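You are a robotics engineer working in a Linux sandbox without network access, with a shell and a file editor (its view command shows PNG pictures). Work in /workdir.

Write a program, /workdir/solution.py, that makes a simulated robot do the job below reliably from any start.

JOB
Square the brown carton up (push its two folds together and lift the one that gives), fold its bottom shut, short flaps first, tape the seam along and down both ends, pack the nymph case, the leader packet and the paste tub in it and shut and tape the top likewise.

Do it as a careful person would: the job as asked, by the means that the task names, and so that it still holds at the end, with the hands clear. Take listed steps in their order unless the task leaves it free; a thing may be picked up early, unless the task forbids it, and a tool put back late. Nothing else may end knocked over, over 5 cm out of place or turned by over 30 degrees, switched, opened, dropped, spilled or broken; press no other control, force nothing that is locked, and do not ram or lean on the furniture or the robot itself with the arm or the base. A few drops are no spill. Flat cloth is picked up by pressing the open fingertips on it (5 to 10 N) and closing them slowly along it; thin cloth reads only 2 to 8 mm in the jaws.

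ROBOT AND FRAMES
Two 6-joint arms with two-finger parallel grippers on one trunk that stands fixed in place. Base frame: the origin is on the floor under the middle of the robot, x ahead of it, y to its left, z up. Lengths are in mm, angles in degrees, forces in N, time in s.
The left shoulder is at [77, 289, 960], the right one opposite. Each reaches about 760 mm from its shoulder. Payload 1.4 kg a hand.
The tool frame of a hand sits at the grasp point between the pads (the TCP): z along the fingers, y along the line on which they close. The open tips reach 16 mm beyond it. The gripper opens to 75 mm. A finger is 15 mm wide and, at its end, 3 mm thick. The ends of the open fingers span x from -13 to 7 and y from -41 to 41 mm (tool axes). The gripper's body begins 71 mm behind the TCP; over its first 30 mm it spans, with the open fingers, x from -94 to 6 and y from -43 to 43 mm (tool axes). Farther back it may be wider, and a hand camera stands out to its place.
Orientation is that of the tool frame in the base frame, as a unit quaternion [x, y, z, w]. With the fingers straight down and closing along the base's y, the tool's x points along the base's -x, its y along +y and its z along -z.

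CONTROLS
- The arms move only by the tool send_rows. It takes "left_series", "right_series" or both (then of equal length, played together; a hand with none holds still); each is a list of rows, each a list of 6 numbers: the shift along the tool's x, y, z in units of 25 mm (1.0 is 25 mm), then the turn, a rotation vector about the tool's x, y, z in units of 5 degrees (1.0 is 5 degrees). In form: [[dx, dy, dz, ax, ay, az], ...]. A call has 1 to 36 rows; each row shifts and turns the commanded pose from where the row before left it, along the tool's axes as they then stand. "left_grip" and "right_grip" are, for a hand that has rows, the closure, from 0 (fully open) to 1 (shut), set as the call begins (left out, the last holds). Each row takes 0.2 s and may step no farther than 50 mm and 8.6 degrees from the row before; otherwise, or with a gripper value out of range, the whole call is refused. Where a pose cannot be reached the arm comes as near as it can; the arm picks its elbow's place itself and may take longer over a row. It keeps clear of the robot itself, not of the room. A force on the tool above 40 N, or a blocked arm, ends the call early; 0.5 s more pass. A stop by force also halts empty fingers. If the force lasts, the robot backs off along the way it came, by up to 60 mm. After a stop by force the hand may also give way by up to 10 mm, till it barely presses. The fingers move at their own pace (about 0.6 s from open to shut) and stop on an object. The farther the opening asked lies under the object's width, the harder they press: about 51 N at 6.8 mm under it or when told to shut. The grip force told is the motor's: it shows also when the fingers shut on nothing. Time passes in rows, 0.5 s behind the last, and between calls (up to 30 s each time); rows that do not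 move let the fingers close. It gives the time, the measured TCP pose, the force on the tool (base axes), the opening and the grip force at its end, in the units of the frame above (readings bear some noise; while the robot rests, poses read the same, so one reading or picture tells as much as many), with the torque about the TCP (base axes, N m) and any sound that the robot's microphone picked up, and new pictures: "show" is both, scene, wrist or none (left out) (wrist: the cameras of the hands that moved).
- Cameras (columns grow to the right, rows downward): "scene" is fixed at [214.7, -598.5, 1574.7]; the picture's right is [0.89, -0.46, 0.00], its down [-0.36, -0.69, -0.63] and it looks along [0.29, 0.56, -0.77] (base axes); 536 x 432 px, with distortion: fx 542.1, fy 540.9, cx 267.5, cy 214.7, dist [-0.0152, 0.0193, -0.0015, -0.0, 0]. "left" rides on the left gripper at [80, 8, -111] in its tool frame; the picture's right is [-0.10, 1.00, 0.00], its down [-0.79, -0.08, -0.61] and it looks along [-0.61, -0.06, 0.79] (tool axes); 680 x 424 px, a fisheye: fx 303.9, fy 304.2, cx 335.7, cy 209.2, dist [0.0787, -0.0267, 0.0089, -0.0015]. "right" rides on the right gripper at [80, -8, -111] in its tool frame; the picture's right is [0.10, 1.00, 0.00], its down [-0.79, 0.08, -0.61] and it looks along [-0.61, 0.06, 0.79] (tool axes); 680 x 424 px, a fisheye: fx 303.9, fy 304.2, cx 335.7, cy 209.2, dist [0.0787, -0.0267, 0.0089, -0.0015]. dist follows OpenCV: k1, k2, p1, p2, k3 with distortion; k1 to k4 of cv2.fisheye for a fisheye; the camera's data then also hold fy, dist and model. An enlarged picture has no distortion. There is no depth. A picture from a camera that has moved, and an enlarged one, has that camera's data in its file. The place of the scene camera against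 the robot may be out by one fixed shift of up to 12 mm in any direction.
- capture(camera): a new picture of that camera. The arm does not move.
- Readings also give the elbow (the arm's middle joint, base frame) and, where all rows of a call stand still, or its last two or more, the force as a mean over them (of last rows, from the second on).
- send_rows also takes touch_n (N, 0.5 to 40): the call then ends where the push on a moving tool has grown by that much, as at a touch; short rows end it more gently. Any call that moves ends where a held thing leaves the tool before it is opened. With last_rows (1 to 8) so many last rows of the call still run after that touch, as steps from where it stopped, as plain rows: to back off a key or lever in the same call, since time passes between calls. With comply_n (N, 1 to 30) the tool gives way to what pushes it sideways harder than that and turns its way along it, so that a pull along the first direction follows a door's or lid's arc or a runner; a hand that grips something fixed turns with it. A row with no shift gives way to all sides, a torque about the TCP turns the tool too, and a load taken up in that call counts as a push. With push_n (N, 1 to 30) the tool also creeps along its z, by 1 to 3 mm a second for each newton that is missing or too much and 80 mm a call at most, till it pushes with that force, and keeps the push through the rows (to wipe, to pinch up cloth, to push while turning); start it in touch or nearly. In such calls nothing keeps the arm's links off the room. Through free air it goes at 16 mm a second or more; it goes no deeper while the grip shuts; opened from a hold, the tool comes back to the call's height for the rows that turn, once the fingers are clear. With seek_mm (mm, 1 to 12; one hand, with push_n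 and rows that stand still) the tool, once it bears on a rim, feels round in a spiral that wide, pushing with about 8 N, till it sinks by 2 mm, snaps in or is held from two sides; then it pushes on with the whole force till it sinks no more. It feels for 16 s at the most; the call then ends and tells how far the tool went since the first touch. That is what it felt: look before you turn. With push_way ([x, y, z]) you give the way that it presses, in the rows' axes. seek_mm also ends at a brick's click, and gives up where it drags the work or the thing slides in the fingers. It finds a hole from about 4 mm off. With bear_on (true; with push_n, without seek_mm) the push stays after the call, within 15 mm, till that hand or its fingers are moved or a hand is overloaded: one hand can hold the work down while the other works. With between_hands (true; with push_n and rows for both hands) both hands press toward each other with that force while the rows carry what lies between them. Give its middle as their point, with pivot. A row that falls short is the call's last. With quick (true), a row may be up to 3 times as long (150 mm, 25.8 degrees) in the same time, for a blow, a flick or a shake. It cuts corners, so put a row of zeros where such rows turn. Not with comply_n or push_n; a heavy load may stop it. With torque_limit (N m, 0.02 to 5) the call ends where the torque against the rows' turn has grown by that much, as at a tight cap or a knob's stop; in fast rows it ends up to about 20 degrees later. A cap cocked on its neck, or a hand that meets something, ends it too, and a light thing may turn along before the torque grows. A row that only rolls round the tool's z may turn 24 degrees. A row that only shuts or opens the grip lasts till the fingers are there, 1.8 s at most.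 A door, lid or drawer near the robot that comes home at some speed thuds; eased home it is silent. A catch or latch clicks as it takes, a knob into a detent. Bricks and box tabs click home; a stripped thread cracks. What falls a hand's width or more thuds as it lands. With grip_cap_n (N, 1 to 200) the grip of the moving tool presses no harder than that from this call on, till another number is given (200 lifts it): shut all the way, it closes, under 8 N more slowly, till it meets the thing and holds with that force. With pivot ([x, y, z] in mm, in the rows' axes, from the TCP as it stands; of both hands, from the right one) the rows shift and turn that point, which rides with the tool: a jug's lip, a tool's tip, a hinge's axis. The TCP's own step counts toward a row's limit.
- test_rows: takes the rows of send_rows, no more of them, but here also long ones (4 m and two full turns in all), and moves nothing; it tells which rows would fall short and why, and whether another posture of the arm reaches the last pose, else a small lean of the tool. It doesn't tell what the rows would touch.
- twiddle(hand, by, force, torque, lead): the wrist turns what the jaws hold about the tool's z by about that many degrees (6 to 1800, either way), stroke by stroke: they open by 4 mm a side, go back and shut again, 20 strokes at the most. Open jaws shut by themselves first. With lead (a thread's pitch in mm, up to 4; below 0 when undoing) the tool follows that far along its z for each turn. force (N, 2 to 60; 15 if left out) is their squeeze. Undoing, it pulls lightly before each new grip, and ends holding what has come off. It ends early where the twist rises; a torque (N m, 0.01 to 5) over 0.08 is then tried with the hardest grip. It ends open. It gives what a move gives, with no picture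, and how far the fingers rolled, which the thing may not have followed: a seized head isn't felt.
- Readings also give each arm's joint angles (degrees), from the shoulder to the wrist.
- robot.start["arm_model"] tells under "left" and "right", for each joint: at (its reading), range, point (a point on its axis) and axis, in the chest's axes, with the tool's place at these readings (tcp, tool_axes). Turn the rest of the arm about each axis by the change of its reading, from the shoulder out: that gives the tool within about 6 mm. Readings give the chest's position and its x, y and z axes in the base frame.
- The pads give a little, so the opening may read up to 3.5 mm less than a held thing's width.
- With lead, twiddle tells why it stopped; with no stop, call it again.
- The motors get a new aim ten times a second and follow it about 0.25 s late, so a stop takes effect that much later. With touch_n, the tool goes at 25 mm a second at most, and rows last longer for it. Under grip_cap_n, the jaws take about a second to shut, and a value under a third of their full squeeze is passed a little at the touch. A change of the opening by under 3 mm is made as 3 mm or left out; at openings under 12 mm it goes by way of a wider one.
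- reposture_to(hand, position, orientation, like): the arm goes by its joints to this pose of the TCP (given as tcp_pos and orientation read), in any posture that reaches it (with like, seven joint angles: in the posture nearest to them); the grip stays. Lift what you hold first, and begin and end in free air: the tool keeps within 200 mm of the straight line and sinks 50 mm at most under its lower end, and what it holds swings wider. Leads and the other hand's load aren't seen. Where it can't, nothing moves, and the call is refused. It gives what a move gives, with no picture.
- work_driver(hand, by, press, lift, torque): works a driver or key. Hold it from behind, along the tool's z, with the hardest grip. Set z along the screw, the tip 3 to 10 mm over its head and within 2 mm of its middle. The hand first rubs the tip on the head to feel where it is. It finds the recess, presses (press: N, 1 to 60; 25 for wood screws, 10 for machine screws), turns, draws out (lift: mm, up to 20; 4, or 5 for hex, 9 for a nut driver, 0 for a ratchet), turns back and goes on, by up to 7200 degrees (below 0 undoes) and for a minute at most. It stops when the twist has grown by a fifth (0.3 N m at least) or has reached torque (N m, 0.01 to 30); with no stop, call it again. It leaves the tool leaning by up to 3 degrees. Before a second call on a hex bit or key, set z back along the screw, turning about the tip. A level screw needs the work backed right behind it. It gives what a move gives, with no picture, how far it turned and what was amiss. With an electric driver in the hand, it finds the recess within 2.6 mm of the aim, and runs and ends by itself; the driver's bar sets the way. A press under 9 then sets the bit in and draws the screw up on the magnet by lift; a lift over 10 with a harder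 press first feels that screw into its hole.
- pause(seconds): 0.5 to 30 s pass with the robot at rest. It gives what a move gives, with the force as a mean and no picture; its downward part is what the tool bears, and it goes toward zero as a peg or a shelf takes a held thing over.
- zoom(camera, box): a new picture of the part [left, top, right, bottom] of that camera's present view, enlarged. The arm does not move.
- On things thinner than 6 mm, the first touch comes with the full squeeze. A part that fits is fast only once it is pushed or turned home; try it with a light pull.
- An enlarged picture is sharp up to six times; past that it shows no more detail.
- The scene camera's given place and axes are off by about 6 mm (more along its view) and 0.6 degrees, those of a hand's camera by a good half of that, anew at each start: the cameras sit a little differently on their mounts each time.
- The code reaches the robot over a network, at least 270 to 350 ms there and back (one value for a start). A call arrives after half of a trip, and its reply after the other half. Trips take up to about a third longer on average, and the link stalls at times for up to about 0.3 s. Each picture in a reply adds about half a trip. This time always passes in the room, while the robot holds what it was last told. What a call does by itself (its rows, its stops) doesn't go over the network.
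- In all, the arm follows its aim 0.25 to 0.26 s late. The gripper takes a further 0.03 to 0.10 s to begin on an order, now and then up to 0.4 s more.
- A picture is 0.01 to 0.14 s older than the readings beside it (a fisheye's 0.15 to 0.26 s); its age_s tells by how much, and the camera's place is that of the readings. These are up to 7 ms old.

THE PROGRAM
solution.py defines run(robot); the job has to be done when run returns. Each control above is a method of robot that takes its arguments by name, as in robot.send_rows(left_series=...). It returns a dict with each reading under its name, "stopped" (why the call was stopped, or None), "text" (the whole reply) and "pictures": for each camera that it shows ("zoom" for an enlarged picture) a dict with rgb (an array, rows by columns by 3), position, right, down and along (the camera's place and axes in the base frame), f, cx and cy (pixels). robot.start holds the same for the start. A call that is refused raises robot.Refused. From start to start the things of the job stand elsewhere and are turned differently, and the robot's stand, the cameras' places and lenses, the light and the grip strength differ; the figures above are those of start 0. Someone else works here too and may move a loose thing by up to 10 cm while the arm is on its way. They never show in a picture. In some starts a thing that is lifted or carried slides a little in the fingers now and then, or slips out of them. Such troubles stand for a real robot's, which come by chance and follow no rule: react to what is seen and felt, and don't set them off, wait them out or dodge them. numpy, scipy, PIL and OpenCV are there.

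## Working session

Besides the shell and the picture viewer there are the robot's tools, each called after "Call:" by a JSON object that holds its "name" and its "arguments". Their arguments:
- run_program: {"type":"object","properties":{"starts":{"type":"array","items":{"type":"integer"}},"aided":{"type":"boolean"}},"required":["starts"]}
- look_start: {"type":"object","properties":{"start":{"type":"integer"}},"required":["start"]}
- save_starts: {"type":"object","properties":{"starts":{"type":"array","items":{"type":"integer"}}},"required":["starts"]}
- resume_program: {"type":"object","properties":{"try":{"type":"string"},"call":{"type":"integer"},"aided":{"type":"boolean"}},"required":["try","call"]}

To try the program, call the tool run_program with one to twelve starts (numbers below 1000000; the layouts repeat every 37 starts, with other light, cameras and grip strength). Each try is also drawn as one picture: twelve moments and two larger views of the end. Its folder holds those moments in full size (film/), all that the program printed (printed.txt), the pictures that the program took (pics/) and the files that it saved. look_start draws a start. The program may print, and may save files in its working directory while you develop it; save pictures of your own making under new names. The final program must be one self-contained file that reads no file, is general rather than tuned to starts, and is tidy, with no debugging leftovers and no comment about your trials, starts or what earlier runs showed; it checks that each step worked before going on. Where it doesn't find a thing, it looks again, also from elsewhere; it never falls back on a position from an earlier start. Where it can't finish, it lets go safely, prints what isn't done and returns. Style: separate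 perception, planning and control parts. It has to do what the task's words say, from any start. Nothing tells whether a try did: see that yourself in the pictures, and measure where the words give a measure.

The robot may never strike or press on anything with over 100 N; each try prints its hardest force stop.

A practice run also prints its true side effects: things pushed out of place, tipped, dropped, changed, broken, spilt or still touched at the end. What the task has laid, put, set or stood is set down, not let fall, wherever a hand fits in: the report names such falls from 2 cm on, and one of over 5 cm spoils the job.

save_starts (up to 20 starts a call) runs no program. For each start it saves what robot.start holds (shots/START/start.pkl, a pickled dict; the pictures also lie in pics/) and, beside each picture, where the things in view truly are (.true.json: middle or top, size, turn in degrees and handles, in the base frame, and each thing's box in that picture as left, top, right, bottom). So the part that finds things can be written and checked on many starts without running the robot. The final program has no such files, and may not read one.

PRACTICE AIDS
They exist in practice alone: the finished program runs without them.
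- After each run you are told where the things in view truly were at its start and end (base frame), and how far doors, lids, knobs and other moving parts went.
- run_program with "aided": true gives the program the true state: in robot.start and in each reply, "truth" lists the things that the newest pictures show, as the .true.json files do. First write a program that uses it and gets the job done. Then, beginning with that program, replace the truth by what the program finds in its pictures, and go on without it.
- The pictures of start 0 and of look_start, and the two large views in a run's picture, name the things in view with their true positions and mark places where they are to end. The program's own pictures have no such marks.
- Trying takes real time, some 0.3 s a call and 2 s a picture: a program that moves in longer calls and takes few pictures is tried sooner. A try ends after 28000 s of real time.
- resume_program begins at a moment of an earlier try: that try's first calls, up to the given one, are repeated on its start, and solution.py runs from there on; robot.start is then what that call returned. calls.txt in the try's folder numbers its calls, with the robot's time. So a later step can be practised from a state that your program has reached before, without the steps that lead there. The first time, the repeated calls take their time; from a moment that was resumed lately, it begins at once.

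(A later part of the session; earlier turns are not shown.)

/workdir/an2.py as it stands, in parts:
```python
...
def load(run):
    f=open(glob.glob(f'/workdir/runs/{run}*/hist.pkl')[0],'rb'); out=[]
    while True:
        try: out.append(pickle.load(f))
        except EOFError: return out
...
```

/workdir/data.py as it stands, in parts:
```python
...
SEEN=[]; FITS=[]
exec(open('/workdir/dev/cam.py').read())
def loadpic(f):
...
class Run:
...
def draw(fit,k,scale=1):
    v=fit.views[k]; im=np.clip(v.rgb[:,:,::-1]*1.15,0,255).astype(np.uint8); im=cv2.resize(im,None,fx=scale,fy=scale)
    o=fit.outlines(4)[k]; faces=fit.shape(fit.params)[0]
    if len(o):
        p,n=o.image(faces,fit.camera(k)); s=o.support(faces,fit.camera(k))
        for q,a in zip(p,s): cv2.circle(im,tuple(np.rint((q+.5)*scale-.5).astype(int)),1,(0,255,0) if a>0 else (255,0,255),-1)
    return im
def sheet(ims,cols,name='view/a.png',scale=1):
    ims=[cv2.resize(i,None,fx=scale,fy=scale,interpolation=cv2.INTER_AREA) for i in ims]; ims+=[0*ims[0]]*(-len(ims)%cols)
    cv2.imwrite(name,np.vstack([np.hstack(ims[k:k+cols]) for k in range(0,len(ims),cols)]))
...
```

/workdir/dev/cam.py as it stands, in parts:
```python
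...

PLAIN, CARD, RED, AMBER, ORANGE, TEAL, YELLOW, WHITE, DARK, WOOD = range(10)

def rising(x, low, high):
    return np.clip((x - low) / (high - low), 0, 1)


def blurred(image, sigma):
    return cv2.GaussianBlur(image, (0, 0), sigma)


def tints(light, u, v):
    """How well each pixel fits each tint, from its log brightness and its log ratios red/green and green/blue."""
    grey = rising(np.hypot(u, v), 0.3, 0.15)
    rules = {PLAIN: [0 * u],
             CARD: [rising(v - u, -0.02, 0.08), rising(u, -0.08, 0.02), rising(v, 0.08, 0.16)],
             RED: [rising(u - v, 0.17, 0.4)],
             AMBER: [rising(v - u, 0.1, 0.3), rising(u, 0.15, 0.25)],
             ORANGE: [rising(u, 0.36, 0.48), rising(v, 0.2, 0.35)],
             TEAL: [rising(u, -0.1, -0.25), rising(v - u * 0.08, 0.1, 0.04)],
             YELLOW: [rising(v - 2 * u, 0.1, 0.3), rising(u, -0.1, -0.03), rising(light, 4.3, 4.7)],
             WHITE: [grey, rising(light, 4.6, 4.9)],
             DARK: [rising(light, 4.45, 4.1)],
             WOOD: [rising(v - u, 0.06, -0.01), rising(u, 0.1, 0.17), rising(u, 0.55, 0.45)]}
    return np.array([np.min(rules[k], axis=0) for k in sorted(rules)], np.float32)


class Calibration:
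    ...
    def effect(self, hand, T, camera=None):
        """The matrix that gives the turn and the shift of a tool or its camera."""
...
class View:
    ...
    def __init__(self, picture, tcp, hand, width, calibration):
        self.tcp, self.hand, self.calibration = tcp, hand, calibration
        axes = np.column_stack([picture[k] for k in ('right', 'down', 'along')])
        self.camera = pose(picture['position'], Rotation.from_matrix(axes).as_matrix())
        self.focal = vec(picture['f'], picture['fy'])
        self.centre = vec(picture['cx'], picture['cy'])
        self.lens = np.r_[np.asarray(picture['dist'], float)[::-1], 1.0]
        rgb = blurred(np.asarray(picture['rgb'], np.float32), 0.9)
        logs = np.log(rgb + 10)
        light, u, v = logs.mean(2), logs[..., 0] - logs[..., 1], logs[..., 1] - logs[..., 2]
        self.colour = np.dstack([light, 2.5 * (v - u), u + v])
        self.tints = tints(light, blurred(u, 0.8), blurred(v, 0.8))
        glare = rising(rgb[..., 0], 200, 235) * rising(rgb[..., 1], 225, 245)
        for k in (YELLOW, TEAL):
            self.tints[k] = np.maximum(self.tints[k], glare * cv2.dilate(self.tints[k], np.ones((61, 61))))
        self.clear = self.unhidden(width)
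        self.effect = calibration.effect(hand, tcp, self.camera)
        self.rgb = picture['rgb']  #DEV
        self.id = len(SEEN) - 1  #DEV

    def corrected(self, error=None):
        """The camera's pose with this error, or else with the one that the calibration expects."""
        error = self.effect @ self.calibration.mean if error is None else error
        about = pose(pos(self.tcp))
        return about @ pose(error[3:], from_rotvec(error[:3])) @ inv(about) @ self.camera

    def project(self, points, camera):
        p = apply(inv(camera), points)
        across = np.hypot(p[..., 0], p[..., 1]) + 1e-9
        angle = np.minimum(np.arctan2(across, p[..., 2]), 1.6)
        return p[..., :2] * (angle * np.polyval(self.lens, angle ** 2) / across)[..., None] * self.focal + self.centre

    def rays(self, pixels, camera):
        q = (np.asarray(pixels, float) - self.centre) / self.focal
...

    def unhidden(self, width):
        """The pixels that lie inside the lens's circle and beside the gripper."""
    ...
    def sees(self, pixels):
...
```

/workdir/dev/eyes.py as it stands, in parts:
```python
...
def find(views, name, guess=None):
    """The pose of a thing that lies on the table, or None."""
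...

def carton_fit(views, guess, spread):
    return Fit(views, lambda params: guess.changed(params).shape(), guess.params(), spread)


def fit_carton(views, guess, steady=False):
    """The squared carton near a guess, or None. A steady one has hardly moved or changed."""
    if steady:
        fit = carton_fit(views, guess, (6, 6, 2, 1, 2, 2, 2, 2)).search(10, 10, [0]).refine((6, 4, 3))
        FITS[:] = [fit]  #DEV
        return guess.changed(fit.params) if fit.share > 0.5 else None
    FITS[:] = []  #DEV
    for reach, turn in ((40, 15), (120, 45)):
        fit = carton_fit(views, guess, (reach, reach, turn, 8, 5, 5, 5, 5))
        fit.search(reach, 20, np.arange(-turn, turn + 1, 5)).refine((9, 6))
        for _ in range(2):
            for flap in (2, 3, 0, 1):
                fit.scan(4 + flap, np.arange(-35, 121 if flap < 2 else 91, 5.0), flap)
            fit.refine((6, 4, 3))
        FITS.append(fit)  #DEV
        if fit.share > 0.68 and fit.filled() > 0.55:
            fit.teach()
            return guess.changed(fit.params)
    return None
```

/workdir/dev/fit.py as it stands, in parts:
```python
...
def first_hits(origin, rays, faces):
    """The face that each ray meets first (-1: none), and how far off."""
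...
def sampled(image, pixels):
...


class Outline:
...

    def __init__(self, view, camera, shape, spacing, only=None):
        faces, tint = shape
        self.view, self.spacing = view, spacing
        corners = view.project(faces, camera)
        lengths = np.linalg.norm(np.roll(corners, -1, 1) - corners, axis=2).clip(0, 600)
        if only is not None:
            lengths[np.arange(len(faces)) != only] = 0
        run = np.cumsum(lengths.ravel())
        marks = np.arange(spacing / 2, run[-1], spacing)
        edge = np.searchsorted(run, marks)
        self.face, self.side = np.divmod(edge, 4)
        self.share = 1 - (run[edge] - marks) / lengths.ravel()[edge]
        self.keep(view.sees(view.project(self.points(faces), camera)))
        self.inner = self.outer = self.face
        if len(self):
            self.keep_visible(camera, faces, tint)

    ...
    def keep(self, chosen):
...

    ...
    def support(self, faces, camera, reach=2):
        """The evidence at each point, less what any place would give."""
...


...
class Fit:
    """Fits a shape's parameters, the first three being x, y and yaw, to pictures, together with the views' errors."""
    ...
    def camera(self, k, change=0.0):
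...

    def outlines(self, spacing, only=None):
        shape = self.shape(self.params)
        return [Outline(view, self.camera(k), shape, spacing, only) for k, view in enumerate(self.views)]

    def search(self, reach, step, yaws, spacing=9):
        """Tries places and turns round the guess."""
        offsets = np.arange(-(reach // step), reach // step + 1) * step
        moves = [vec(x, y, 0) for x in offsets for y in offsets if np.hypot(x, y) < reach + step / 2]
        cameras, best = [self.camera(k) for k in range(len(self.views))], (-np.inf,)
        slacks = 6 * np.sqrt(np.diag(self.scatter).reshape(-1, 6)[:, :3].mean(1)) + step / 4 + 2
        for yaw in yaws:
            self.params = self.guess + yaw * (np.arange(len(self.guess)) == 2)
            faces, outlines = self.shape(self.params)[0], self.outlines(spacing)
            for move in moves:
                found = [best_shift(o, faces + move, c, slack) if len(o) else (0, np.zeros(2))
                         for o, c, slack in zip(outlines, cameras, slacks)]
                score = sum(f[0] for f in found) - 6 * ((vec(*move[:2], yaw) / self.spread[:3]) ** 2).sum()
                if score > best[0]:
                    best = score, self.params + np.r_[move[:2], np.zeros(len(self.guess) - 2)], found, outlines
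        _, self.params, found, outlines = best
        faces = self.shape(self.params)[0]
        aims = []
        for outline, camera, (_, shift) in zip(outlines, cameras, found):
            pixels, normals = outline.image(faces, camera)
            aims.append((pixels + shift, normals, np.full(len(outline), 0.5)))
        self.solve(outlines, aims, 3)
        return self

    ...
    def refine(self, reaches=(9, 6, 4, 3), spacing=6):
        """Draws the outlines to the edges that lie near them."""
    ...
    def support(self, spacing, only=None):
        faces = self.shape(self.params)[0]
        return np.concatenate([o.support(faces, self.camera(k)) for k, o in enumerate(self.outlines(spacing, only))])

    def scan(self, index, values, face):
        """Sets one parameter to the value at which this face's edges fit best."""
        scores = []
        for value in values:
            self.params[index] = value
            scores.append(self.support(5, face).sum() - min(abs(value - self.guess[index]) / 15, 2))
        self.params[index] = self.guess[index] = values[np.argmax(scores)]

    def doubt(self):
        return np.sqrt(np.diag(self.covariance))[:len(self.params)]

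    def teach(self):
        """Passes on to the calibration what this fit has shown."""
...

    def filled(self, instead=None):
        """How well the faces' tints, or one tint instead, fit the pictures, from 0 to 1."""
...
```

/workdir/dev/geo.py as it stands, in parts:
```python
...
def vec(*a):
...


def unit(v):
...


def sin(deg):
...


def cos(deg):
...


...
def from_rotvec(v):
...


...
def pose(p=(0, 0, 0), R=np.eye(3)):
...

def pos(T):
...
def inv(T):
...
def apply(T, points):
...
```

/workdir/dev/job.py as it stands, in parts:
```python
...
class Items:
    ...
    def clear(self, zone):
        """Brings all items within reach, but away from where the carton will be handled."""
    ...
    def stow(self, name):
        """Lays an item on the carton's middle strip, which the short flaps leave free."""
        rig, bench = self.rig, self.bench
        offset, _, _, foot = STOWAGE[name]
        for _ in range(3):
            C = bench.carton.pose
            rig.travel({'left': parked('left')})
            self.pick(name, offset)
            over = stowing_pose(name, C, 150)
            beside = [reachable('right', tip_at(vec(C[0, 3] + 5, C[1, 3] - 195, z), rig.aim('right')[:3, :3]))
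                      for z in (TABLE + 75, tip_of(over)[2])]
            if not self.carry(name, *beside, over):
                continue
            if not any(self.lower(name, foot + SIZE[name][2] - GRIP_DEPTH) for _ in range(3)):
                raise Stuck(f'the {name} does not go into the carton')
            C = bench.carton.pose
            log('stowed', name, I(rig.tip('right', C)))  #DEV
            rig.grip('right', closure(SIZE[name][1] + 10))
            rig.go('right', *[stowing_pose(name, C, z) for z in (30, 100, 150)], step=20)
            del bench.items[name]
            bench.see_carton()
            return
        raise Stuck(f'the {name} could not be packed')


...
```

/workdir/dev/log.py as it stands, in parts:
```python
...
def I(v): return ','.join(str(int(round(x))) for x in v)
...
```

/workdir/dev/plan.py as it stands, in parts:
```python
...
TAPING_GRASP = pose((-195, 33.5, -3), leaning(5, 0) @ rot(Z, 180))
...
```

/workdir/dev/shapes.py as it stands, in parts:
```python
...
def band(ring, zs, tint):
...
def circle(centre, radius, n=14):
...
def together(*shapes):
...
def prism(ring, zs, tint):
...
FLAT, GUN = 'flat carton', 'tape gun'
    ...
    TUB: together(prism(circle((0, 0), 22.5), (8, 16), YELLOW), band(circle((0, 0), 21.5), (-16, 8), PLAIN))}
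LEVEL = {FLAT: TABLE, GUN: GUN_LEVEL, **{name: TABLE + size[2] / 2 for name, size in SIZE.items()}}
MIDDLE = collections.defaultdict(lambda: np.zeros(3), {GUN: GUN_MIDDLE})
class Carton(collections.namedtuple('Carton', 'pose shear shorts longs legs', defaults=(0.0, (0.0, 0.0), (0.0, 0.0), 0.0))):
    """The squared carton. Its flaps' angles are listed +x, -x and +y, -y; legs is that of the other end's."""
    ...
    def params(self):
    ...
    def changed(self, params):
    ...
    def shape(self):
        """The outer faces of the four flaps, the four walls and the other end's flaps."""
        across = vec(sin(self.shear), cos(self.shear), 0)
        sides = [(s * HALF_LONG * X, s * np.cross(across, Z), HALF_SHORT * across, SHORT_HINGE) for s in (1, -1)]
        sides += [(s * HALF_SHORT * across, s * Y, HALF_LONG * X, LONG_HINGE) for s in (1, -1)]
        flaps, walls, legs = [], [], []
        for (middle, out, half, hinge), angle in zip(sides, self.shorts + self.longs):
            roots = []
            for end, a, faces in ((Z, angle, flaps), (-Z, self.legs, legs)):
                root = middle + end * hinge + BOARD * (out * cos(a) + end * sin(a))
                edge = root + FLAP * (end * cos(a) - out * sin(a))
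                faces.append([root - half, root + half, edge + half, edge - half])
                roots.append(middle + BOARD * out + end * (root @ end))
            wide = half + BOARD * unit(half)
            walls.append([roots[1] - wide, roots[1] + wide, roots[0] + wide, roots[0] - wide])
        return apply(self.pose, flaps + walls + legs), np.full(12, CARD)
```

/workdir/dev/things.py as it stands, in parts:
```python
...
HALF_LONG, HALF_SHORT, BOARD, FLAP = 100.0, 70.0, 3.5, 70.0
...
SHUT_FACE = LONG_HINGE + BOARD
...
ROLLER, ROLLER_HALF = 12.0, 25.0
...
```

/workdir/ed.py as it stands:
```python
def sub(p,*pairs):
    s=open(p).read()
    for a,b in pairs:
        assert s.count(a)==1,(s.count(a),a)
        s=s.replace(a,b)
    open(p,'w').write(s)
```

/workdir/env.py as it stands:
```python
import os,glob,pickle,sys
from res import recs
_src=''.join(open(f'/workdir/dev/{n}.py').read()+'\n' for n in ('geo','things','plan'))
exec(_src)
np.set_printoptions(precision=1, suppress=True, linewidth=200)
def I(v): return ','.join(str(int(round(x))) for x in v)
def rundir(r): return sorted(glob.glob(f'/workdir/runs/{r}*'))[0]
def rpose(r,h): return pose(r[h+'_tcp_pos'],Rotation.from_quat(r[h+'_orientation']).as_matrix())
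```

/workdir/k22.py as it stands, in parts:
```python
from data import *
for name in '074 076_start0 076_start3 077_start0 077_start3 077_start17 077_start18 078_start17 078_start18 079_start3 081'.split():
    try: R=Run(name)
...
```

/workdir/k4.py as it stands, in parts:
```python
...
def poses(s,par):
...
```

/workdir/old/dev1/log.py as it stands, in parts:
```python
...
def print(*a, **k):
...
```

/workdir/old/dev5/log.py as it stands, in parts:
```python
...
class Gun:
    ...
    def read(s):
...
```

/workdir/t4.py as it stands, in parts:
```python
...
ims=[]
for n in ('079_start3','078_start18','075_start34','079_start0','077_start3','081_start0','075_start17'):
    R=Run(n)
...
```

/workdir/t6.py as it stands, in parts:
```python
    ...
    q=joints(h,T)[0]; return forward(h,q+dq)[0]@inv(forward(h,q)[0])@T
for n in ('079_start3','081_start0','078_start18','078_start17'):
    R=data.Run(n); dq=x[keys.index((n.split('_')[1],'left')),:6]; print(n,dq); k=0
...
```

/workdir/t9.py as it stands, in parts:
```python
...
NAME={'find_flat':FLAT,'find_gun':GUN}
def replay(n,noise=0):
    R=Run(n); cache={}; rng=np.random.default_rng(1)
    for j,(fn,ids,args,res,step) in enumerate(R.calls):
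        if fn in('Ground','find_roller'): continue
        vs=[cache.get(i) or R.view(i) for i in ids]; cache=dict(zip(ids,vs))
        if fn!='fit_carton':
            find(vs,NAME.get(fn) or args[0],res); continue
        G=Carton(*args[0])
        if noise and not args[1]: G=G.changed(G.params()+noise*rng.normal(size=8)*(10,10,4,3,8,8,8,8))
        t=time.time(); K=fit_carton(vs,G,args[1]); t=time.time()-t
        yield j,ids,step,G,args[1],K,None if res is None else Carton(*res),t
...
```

View /workdir/view/a.png

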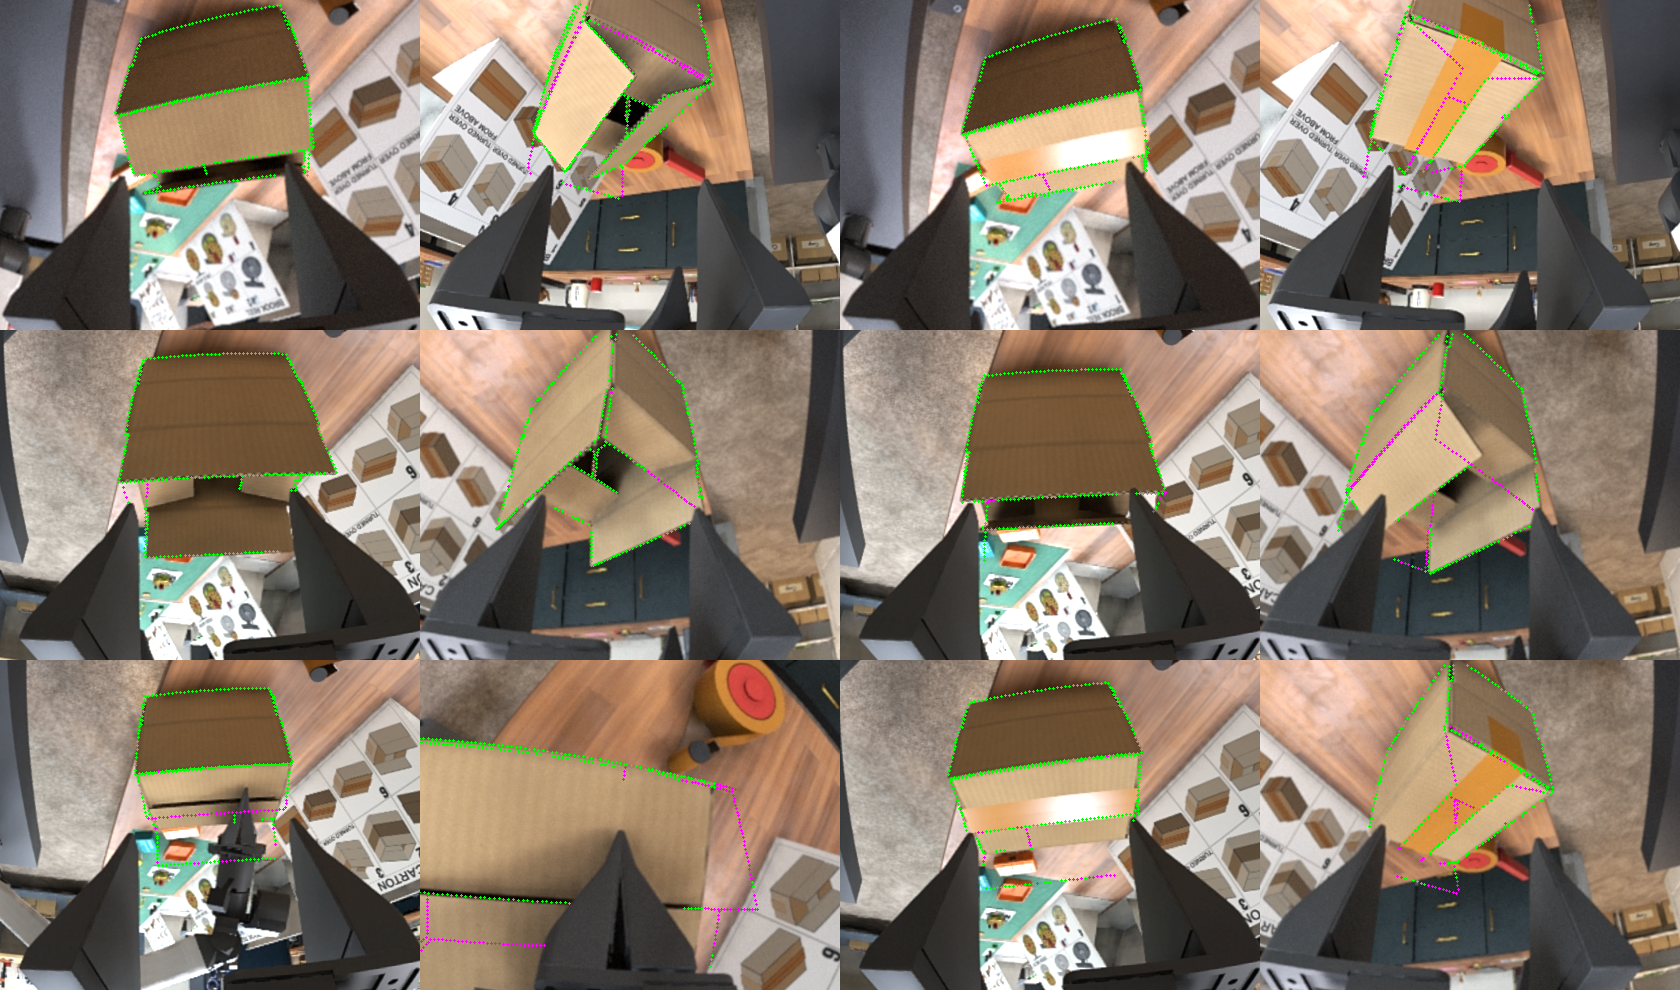

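```bash
cd /workdir; python3 - <<'E'
from ed import sub
sub('dev/shapes.py',('''                root = middle + end * hinge + BOARD * (out * cos(a) + end * sin(a))
                edge = root + FLAP * (end * cos(a) - out * sin(a))
                faces.append([root - half, root + half, edge + half, edge - half])
                roots.append(middle + BOARD * out + end * (root @ end))
''','''                root = middle + BOARD * out + end * (hinge + BOARD * sin(a))
                edge = root + FLAP * (end * cos(a) - out * sin(a)) - BOARD * out * (1 - cos(a))
                faces.append([root - half, root + half, edge + half, edge - half])
                roots.append(root)
'''))
s=open('dev/fit.py').read()
a=s.index('        if only is not None:'); b=s.index('        self.keep(view.sees')
s=s[:a]+'''        counts = np.ceil(lengths.ravel() / spacing - 0.3).astype(int)
        edge = np.repeat(np.arange(len(counts)), counts)
        self.face, self.side = np.divmod(edge, 4)
        self.share = (np.cumsum(counts)[edge] - np.arange(len(edge)) - 0.5) / counts[edge]
'''+s[b:]
a=s.index('    def scan('); b=s.index('    def doubt(')
s=s[:a]+'''    def covered(self, k, tint):
        """How well a view's pixels within the shape fit a tint; shadow and glare tell nothing."""
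        view = self.views[k]
        hit, _ = first_hits(np.zeros(3), view.mesh_rays, apply(inv(self.camera(k)), self.shape(self.params)[0]))
        column, row = view.mesh[hit >= 0].T
        return np.minimum(view.tints[tint, row, column] + 0.5 * view.tints[[DARK, GLARE]][:, row, column].max(0), 0.6) - 0.5

    def scan(self, index, values, tint):
        """Sets one parameter to the value that leaves the fewest edges missing; returns how far it moved."""
        before, scores = self.params[index], []
        for value in values:
            self.params[index] = value
            edges = np.clip(10 * self.support(6, 3) - 0.5, -2, 0.7).sum()
            inside = sum(self.covered(k, tint).sum() for k in range(len(self.views)))
            scores.append(edges + 2 * inside - min(abs(value - self.guess[index]) / 5, 8))
        self.params[index] = self.guess[index] = values[np.argmax(scores)]
        return abs(self.params[index] - before)

'''+s[b:]
s=s.replace(", spacing, only=None):",", spacing):").replace("shape, spacing, only)","shape, spacing)").replace("def support(self, spacing):","def support(self, spacing, reach=2):").replace("o.support(faces, self.camera(k)) for k, o in enumerate(self.outlines(spacing, only))","o.support(faces, self.camera(k), reach) for k, o in enumerate(self.outlines(spacing))")
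open('dev/fit.py','w').write(s)
sub('dev/cam.py',("DARK, WOOD = range(10)","DARK, WOOD, GLARE = range(11)"),
('''def tints(light, u, v):
    """How well each pixel fits each tint, from its log brightness and its log ratios red/green and green/blue."""
''','''def tints(rgb, light, u, v):
    """How well each pixel fits each tint; light is its log brightness, u and v the log ratios red/green and green/blue."""
'''),('''rising(u, 0.55, 0.45)]}
    return np.array([np.min(rules[k], axis=0) for k in sorted(rules)], np.float32)
''','''rising(u, 0.55, 0.45)],
             GLARE: [rising(rgb[..., 0], 200, 235), rising(rgb[..., 1], 225, 245)]}
    fits = np.array([np.min(rules[k], axis=0) for k in sorted(rules)], np.float32)
    for k in (YELLOW, TEAL):
        fits[k] = np.maximum(fits[k], fits[GLARE] * cv2.dilate(fits[k], np.ones((61, 61))))
    return fits
'''),('''tints(light, blurred(u, 0.8), blurred(v, 0.8))
        glare = rising(rgb[..., 0], 200, 235) * rising(rgb[..., 1], 225, 245)
        for k in (YELLOW, TEAL):
            self.tints[k] = np.maximum(self.tints[k], glare * cv2.dilate(self.tints[k], np.ones((61, 61))))
        self.clear = self.unhidden(width)
''','''tints(rgb, light, blurred(u, 0.8), blurred(v, 0.8))
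        self.clear = self.unhidden(width)
        self.mesh = 8 * np.argwhere(self.clear[::8, ::8])[:, ::-1]
        self.mesh_rays = self.rays(self.mesh, np.eye(4))
'''))
sub('dev/eyes.py',('''        for _ in range(2):
            for flap in (2, 3, 0, 1):
                fit.scan(4 + flap, np.arange(-35, 121 if flap < 2 else 91, 5.0), flap)
            fit.refine((6, 4, 3))
''','''        for _ in range(3):
            moves = [fit.scan(4 + flap, np.arange(-36, 121 if flap < 2 else 91, 6.0), CARD) for flap in (2, 3, 0, 1)]
            fit.refine((6, 4, 3))
            if max(moves) < 15:
                break
'''))
E
cat > t9s.py <<'E'
import re,numpy as np
L=open('/workdir/t9.out').read().strip().split('\n')
for kind in('--','st'):
    M=[l for l in L if f' {kind} t' in l]; E=np.array([[abs(float(x)) for x in re.findall(r'-?\d+',l.split('err')[1].split('|')[0])] for l in M if 'err' in l])
    S=np.array([[float(x) for x in l.split('[')[-1].strip(' ]').split()] for l in M if 'err' in l])
    print(kind,len(M),'none',sum('NONE' in l for l in M),'bad',sum('BAD' in l for l in M),'t',np.mean([float(l.split(' t')[1].split()[0]) for l in M]).round(1),'\n',np.percentile(E,[50,90,100],axis=0).round().astype(int).tolist(),np.percentile(S,[0,5,50],axis=0).round(2).tolist())
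for l in [l for l in L if ('BAD' in l or 'NONE' in l) and ' st t' not in l][:40]: print(l[:150])
E
export OMP_NUM_THREADS=1; time python3 t9.py 079_start3 081_start0 > t9.out; python3 t9s.py
```

```text
-- 46 none 0 bad 5 t 2.0 
 [[4, 2, 0, 0, 1, 1, 1, 1], [6, 5, 1, 1, 2, 3, 2, 5], [7, 8, 1, 2, 7, 11, 27, 37]] [[559.0, 0.8, 0.7], [706.5, 0.85, 0.73], [975.5, 0.95, 0.82]]
st 46 none 0 bad 0 t 0.2 
 [[1, 1, 0, 0, 0, 0, 0, 0], [3, 3, 1, 1, 0, 0, 1, 2], [4, 6, 1, 1, 2, 2, 3, 6]] [[219.0, 0.7, 0.54], [237.0, 0.75, 0.65], [374.0, 0.89, 0.87]]
079_start3 58 4 61+2 -- t2.8 true sh3 S96,90 L90,90 err 2,-6 0 f 1,0,0,-27,-3 BAD | [669 0.88 0.72]
079_start3 101 7 107+2 -- t3.2 true sh-3 S95,91 L90,90 err 4,-4 0 f 2,0,0,-26,-3 BAD | [559 0.80 0.70]
081_start0 30 4 28+2 -- t3.0 true sh1 S99,99 L91,91 err 3,0 -0 f 0,0,0,-19,-37 BAD | [777 0.85 0.88]
081_start0 31 5 31+2 -- t1.8 true sh-1 S0,1 L1,4 err -1,-3 -0 f 1,1,-11,-1,-2 BAD | [935 0.94 0.94]
081_start0 74 7 76+2 -- t3.0 true sh-1 S100,105 L91,91 err 2,4 -0 f 0,0,0,-14,-35 BAD | [683 0.82 0.88]
real	1m9.127s
user	2m2.796s
sys	0m0.859s
```

```bash
cd /workdir; cat > t10.py <<'E'
from data import *
ims=[]
for n in ('079_start3','081_start0','078_start18','078_start17','077_start18'):
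    R=Run(n); prev=None
    for j,(fn,ids,args,res,step) in enumerate(R.calls):
        if fn=='fit_carton' and not args[1] and prev=='find_roller' and res is not None:
            T=Carton(*res); vs=[R.view(i) for i in ids]
            if ids[-1]+1<len(R.meta) and n[:3] in('079','081'): vs.append(R.view(ids[-1]+1))
            f=carton_fit(vs,T,(1,1,.3,1,1,1,1,1)).search(0,10,[0]).refine()
            s=np.arange(-190,191,1.5); y=np.arange(-70,71,1.5); e=103.5
            P=np.stack(np.broadcast_arrays(np.clip(s,-e,e)[None],y[:,None],(SHUT_FACE-np.maximum(np.abs(s)-e,0))[None]),-1)
            row=[]
            for k,v in enumerate(vs):
                uv=v.project(apply(T.pose,P),f.camera(k)); im=sampled(v.rgb[:,:,::-1].copy(),uv).copy()
                c=apply(inv(T.pose),pos(f.camera(k))); ok=v.sees(uv)&((np.abs(s)<e)|(np.sign(s)*c[0]>e+20))[None]
                im[~ok]=0; ff=sampled(v.colour,uv)[...,1]/2.5*ok
                row.append(np.vstack([im,np.repeat(np.clip(ff*500,0,255).astype(np.uint8)[...,None],3,2)[20:-20]]))
            row+=[0*row[0]]*(3-len(row)); ims.append(np.hstack(row))
        prev=fn
print(len(ims)); sheet(ims[:12],2)
E
python3 t10.py
```

```text
15
```

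View /workdir/view/a.png

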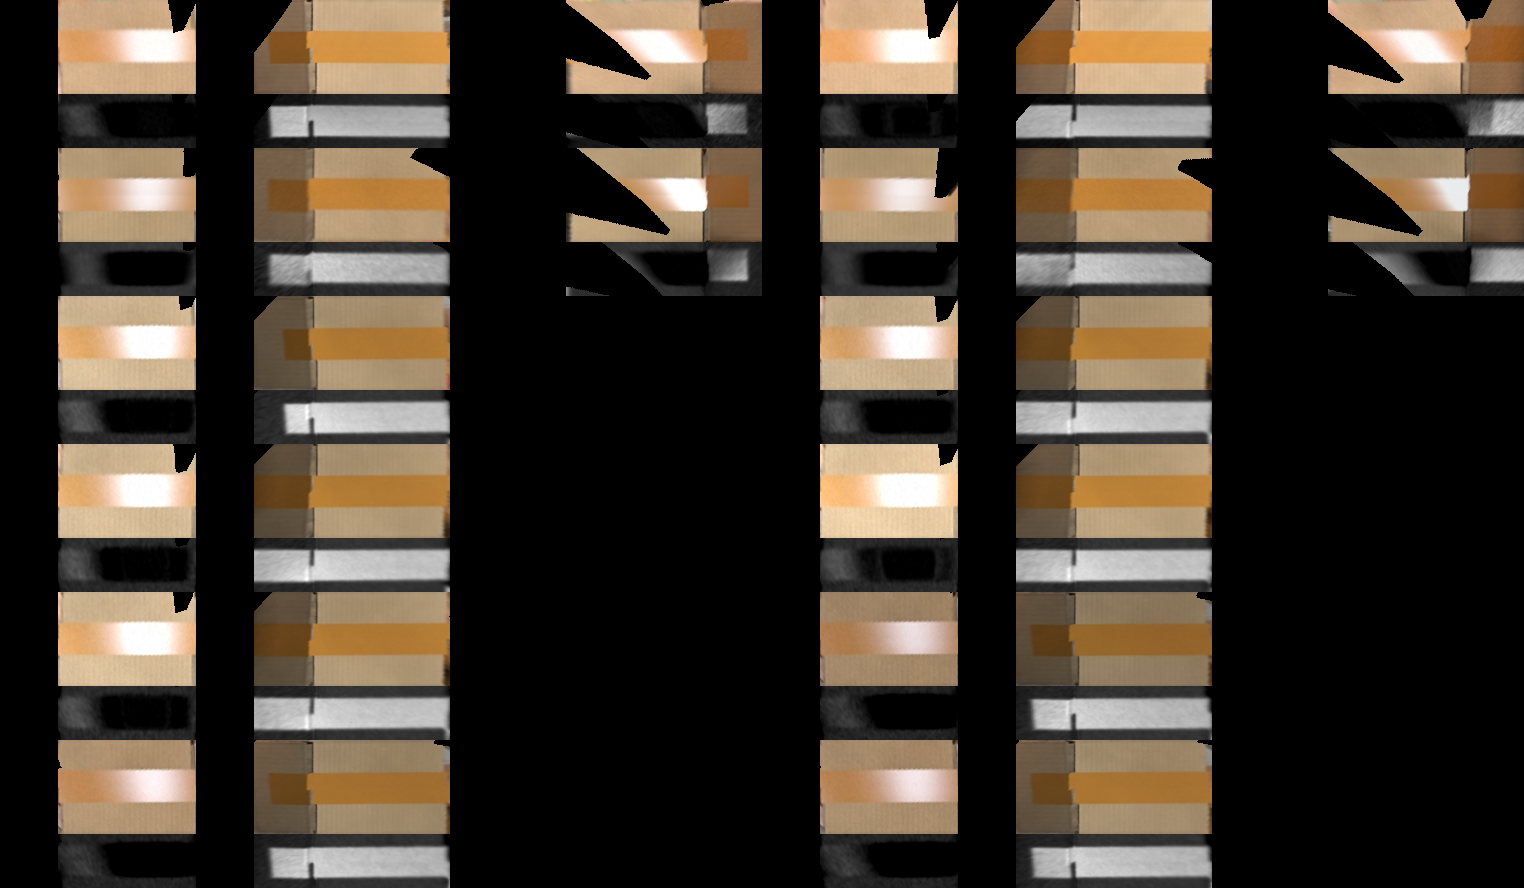

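```bash
cd /workdir; cat > t11.py <<'E'
from data import *
CAL=pickle.load(open('cal.pkl','rb'))
def rollers(n):
    R=Run(n)
    for j,(fn,ids,args,res,step) in enumerate(R.calls):
        if fn=='find_roller' and res is not None:
            v=R.view(ids[0]); T=Carton(*args[0]); yield R,v,T,args[1],res
if __name__=='__main__':
  ims=[]
  for k,(R,v,T,guess,res) in enumerate(rollers('079_start3')):
    if k>=10: break
    f=carton_fit([v],T,(.5,.5,.2,1,2,2,2,2)).search(0,10,[0]).refine()
    U=v.poses['left']@inv(TAPING_GRASP); U[:3,3]=apply(T.pose,res)
    im=np.clip(v.rgb[:,:,::-1]*1.3,0,255).astype(np.uint8)
    for z,c in ((25,(0,255,0)),(-25,(255,0,0))):
        for a in range(0,360,30): cv2.circle(im,tuple(v.project(apply(U,(12*cos(a),12*sin(a),z)),f.camera(0)).round().astype(int)),1,c,-1)
    ims.append(im[:280,:520]); print(I(res),I(apply(inv(U),pos(v.camera))))
  sheet(ims,3)
E
python3 t11.py
```

```text
-112,14,53 -151,-74,26
-98,6,59 -125,-85,40
-53,3,60 -119,-57,39
-31,-1,59 -123,-35,41
-19,-5,59 -149,-23,-84
3,-14,59 -147,23,-81
31,-17,60 -127,83,-81
49,-10,60 -93,126,-89
56,-2,59 -17,171,-14
76,6,59 27,183,-21
```

View /workdir/view/a.png

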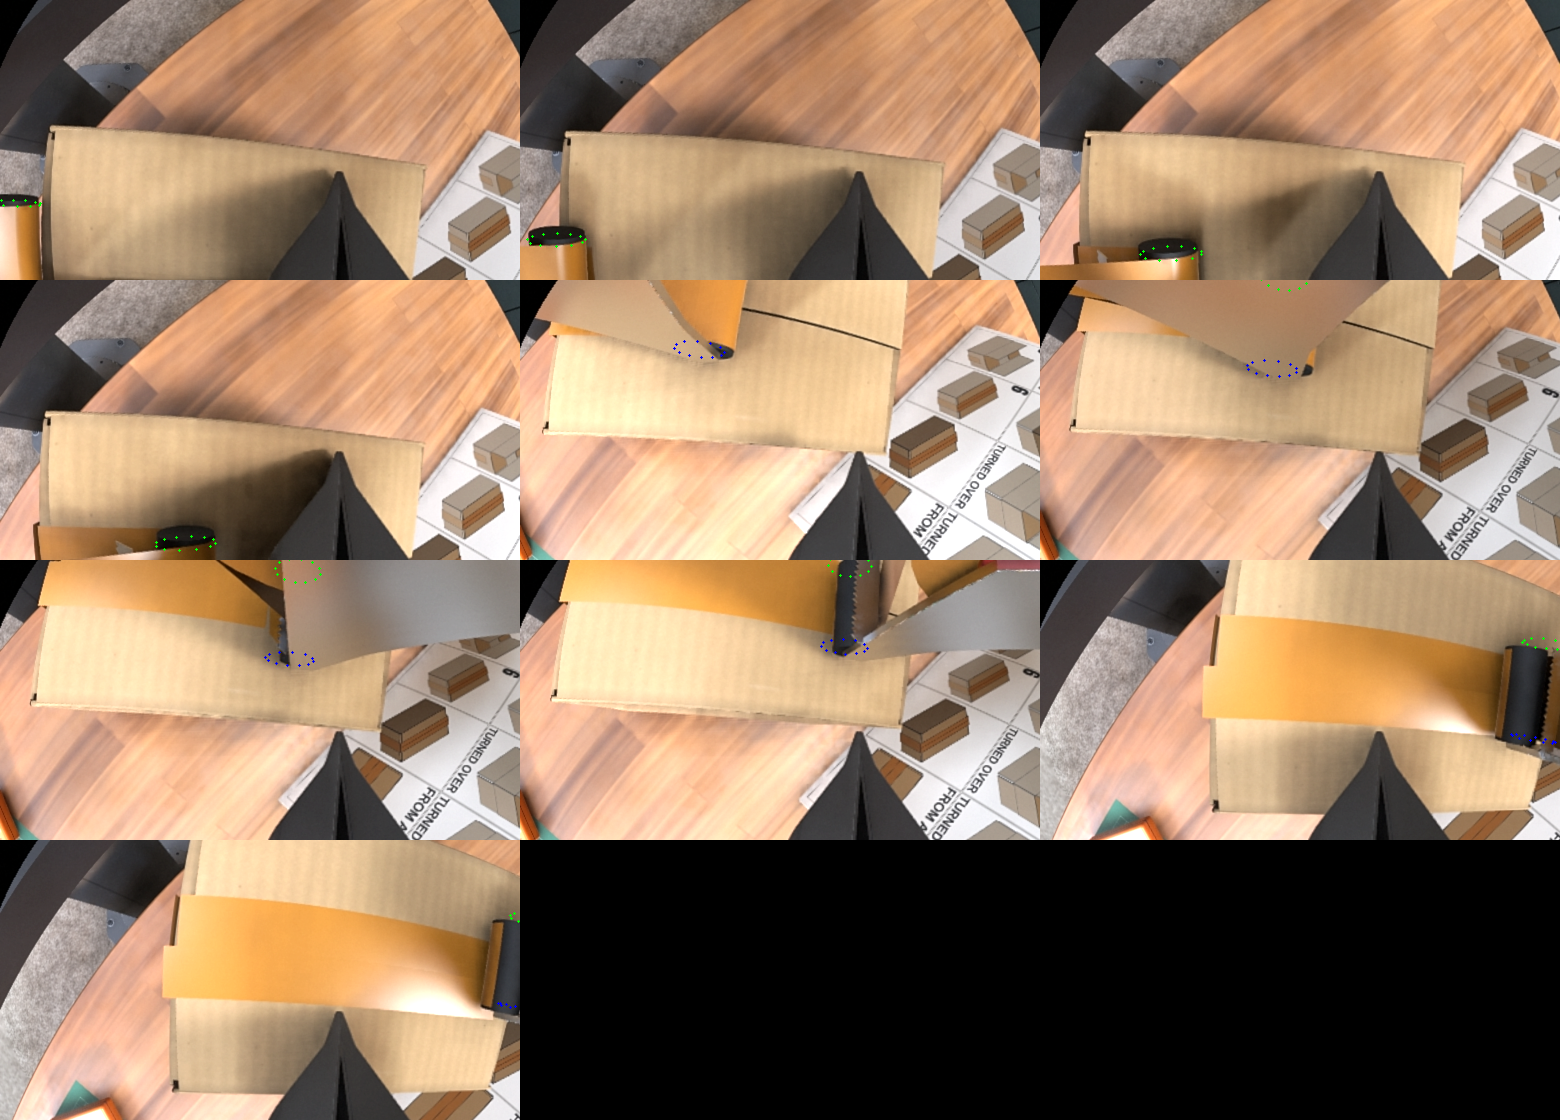

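```bash
cd /workdir; cat > t12.py <<'E'
from t11 import *
ims=[]
for n in ('081_start0','078_start17'):
  for k,(R,v,T,guess,res) in enumerate(rollers(n)):
    if k in (0,2,3): ims.append(np.clip(v.rgb[104:,:340,::-1]*1.3,0,255).astype(np.uint8))
    if k in (8,9): ims.append(np.clip(v.rgb[:320,340:,::-1]*1.3,0,255).astype(np.uint8))
sheet(ims,5)
E
python3 t12.py
```

```text
(no output)
```

View /workdir/view/a.png

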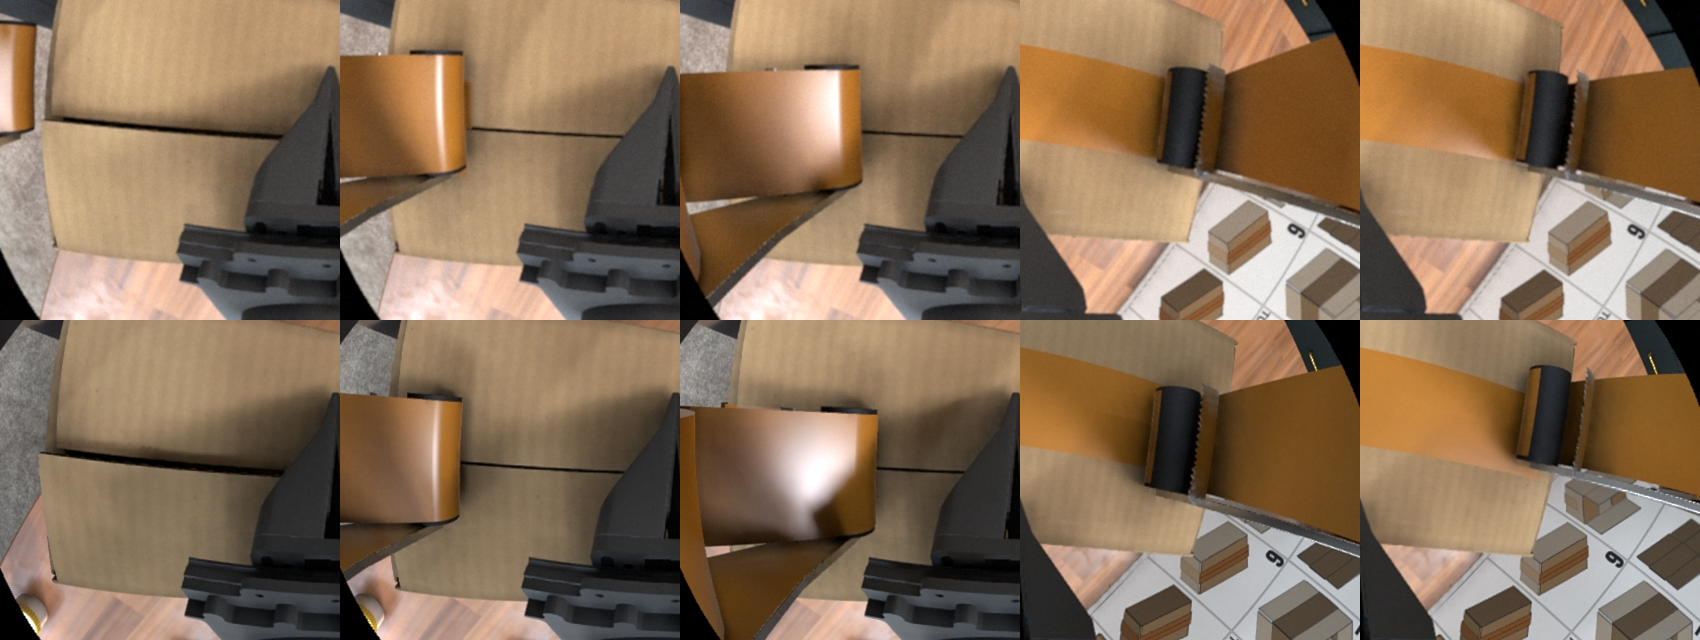

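```bash
cd /workdir; python3 - <<'E'
from ed import sub
sub('dev/shapes.py',('''LEVEL = {''','''TAPE_RUN = vec((-116, 6.7), *[(12.5 * cos(a), 12.5 * sin(a)) for a in range(-99, 46, 24)])
ROLLER_LOOK = together(prism(circle((0, 0), ROLLER), (-26.5, 26.5), DARK), [part[:-1] for part in band(TAPE_RUN, (-24, 24), AMBER)])
LEVEL = {'''))
sub('dev/fit.py',('''        slacks = 6 * np.sqrt(np.diag(self.scatter).reshape(-1, 6)[:, :3].mean(1)) + step / 4 + 2
''','''        ranges = np.linalg.norm([pos(c) - self.shape(self.guess)[0].mean((0, 1)) for c in cameras], axis=1)
        slacks = 6 * np.sqrt(np.diag(self.scatter).reshape(-1, 6)[:, :3].mean(1)) + 110 * step / ranges + 2
'''))
s=open('dev/eyes.py').read()
s=s[:s.index('def carton_fit(')]+'''def carton_fit(views, guess, spread):
    return Fit(views, lambda params: guess.changed(params).shape(), guess.params(), spread)


def tape_seen(views, carton):
    """The share of the near end, the seam and the far end that shows tape; NaN for a part that is hidden."""
    wall, shares = HALF_LONG + BOARD, []
    ends = [vec(*[(s * wall, 0, SHUT_FACE - z) for z in range(9, 30, 4)]) for s in (-1, 1)]
    for line, out in ((ends[0], -X), (vec(*[(x, 0, SHUT_FACE) for x in range(-90, 91, 6)]), Z), (ends[1], X)):
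        points = apply(carton.pose, line[:, None] + np.outer((-8, 8, -40, 40), Y))
        contrast = np.full(len(line), np.nan)
        for view in views:
            camera = view.corrected()
            pixels = view.project(points, camera)
            hue = sampled(blurred(view.colour[..., 1:], 1.0), pixels)
            differs = np.linalg.norm(hue[:, :2, None] - hue[:, None, 2:], axis=3).min((1, 2))
            facing = unit(pos(camera) - points.mean((0, 1))) @ carton.pose[:3, :3] @ out > 0.2
            contrast = np.fmax(contrast, np.where(view.sees(pixels).all(1) & facing, differs, np.nan))
        shown = contrast[~np.isnan(contrast)]
        CONTRAST.append(np.round(np.percentile(shown, (10, 90)), 2) if len(shown) else None)  #DEV
        shares.append((shown > 0.2).mean() if len(shown) > len(line) / 2 else np.nan)
    return vec(*shares)


def fit_carton(views, guess):
    """The squared carton near a guess, or None."""
    FITS[:] = []  #DEV
    for reach, turn in ((40, 15), (120, 45)):
        fit = carton_fit(views, guess, (reach, reach, turn, 8, 5, 5, 5, 5))
        fit.search(reach, 20, np.arange(-turn, turn + 1, 5)).refine((9, 6, 4))
        for _ in range(0 if min(guess.longs) > 80 and tape_seen(views, guess.changed(fit.params))[1] > 0.7 else 3):
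            moves = [fit.scan(4 + flap, np.arange(-36, 121 if flap < 2 else 91, 6.0), CARD) for flap in (2, 3, 0, 1)]
            fit.refine((6, 4, 3))
            if max(moves) < 15:
                break
        FITS.append(fit)  #DEV
        if fit.share > 0.72 and fit.filled() > 0.55:
            fit.teach()
            return guess.changed(fit.params)
    return None


def follow_carton(view, carton):
    """The carton, which has hardly moved, in a view from close by, and the fit that found it; or None twice."""
    fit = carton_fit([view], carton, (7, 7, 2.5, 1, 1, 1, 1, 1)).search(10, 10, (-4, 0, 4)).refine((6, 4, 3))
    FITS[:] = [fit]  #DEV
    return (carton.changed(fit.params), fit) if fit.share > 0.6 else (None, None)


def find_roller(fit, U, resting):
    """Where the roller of the gun near U is, in the view of a fit of the carton; its height is known if it is resting."""
    faces, tint = ROLLER_LOOK
    roller = Fit(fit.views, lambda p: (apply(pose(p, U[:3, :3]), faces), tint), pos(U), (18, 15, 2 if resting else 10))
    roller.errors, roller.expected, roller.scatter = fit.errors, fit.errors.ravel(), 0.01 * np.eye(6)
    roller.search(32, 8, [0] if resting else (-12, 0, 12)).refine((12, 9, 6, 4))
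    FITS[:] = [roller]  #DEV
    return roller.params if roller.share > 0.65 and roller.score > 100 else None
'''
open('dev/eyes.py','w').write(s)
sub('data.py',("FITS=[]","FITS=[]; CONTRAST=[]"))
sub('t9.py',("t=time.time(); K=fit_carton(vs,G,args[1])","t=time.time(); K=follow_carton(vs[0],G)[0] if args[1] else fit_carton(vs,G)"))
E
cat > t12.py <<'E'
from t11 import *
import multiprocessing as mp
def work(n):
  ims=[]; out=[]; R=Run(n); k=-1; NAME={'find_flat':FLAT,'find_gun':GUN}
  for j,(fn,ids,args,res,step) in enumerate(R.calls):
    if res is None: continue
    if fn in NAME and k<0: find([R.view(i) for i in ids],NAME[fn],res)
    if fn=='fit_carton' and not args[1] and k<0: fit_carton([R.view(i) for i in ids],Carton(*res))
    if fn!='find_roller': continue
    k+=1
    if k>=20: break
    if k%10 in(4,5,6,7): continue
    v=R.view(ids[0]); T=Carton(*args[0]); K,f=follow_carton(v,T)
    if K is None: out.append('nocarton'); continue
    L=v.poses['left']; e=R.cal.effect('left',L)@R.cal.mean
    U=pose(pos(L)+e[3:],from_rotvec(e[:3])@L[:3,:3])@inv(TAPING_GRASP); g=apply(inv(T.pose),pos(U)); resting=k%10>0
    if resting: U[2,3]=K.pose[2,3]+SHUT_FACE+ROLLER-1
    t=time.time(); p=find_roller(f,U,resting); r=FITS[0]
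    out.append(f'{k%10}: t{time.time()-t:.1f} off {I(res-g)} err {I(apply(inv(K.pose),r.params)-res)} [{r.score:.0f} {r.share:.2f}]')
    im=draw(r,0); ims.append(im[104:,:340] if k%10<5 else im[:320,340:])
  return n,out,ims
if __name__=='__main__':
  with mp.Pool(2) as p: A=p.map(work,('079_start3','081_start0','078_start17','078_start18'),1)
  for n,out,ims in A: print(n); print('\n'.join(' | '.join(out[k:k+3]) for k in range(0,len(out),3)))
  sheet(sum([a[2][:6] for a in A],[]),6,scale=.75)
E
export OMP_NUM_THREADS=1; python3 t12.py
```

```text
079_start3
0: t0.1 off 2,0,12 err -11,0,-15 [209 0.82] | 1: t0.0 off -1,0,16 err 0,-1,1 [227 0.81] | 2: t0.1 off 2,0,18 err -2,-1,0 [144 0.58]
3: t0.1 off 1,1,18 err 2,-2,2 [88 0.55] | 8: t0.1 off 2,-7,21 err 2,4,3 [218 0.62] | 9: t0.1 off 3,-9,21 err 3,4,2 [368 0.73]
0: t0.1 off 0,-4,12 err -1,1,3 [243 0.88] | 1: t0.1 off 3,-6,15 err -2,2,2 [217 0.73] | 2: t0.1 off 4,-5,16 err -2,1,2 [202 0.64]
3: t0.1 off 2,-3,16 err 0,0,1 [157 0.60] | 8: t0.1 off 3,-10,19 err 1,2,3 [213 0.63] | 9: t0.1 off 5,-12,19 err 2,3,3 [299 0.77]
081_start0
0: t0.1 off -4,8,6 err -2,5,0 [205 0.89] | 1: t0.1 off -3,11,8 err -3,2,2 [276 0.92] | 2: t0.1 off -4,11,7 err -1,4,2 [316 0.95]
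3: t0.1 off -4,12,8 err -2,3,1 [412 0.96] | 8: t0.1 off -3,6,14 err 0,2,3 [280 0.81] | 9: t0.1 off -3,4,14 err 4,5,2 [336 0.83]
0: t0.1 off -4,10,6 err -1,4,2 [192 0.88] | 1: t0.1 off 0,13,9 err -2,3,1 [295 0.92] | 2: t0.1 off -2,14,9 err 1,1,-1 [284 0.82]
3: t0.1 off -4,14,9 err -3,2,0 [368 0.91] | 8: t0.1 off -2,6,13 err 0,4,2 [307 0.80] | 9: t0.0 off -1,6,14 err 4,4,2 [324 0.83]
078_start17
0: t0.1 off -4,-2,-1 err 28,25,0 [70 0.66] | 1: t0.1 off -2,-2,2 err -1,3,3 [274 0.93] | 2: t0.1 off -4,-1,2 err -1,3,3 [322 0.93]
3: t0.1 off -4,0,3 err -1,2,2 [276 0.68] | 8: t0.1 off -14,-2,15 err 2,1,4 [337 0.78] | 9: t0.1 off -15,-3,21 err 5,6,-1 [375 0.83]
0: t0.1 off 0,1,0 err -2,2,2 [143 0.84] | 1: t0.1 off -4,1,1 err -1,1,2 [266 0.90] | 2: t0.1 off -2,1,3 err -3,0,1 [294 0.86]
3: t0.1 off -2,1,3 err -4,0,-2 [265 0.78] | 8: t0.1 off -13,-3,14 err 4,2,1 [345 0.79] | 9: t0.0 off -15,-3,19 err 6,5,0 [345 0.84]
078_start18
0: t0.1 off 5,2,4 err -3,2,3 [241 0.91] | 1: t0.1 off 2,0,7 err -1,2,3 [289 0.87] | 2: t0.1 off 1,2,8 err -1,1,1 [249 0.78]
3: t0.1 off 2,2,8 err 1,1,1 [129 0.56] | 8: t0.1 off 1,1,11 err 2,2,3 [217 0.64] | 9: t0.1 off -3,-1,14 err 4,3,2 [347 0.79]
0: t0.1 off 0,-1,-2 err -2,2,2 [263 0.89] | 1: t0.1 off 4,-1,1 err 0,1,2 [238 0.90] | 2: t0.1 off 2,-1,1 err 0,2,3 [208 0.71]
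3: t0.1 off 3,2,1 err 0,2,3 [156 0.54] | 8: t0.1 off -4,-5,5 err 4,0,1 [187 0.56] | 9: t0.1 off -5,-6,7 err 3,2,3 [289 0.77]
```

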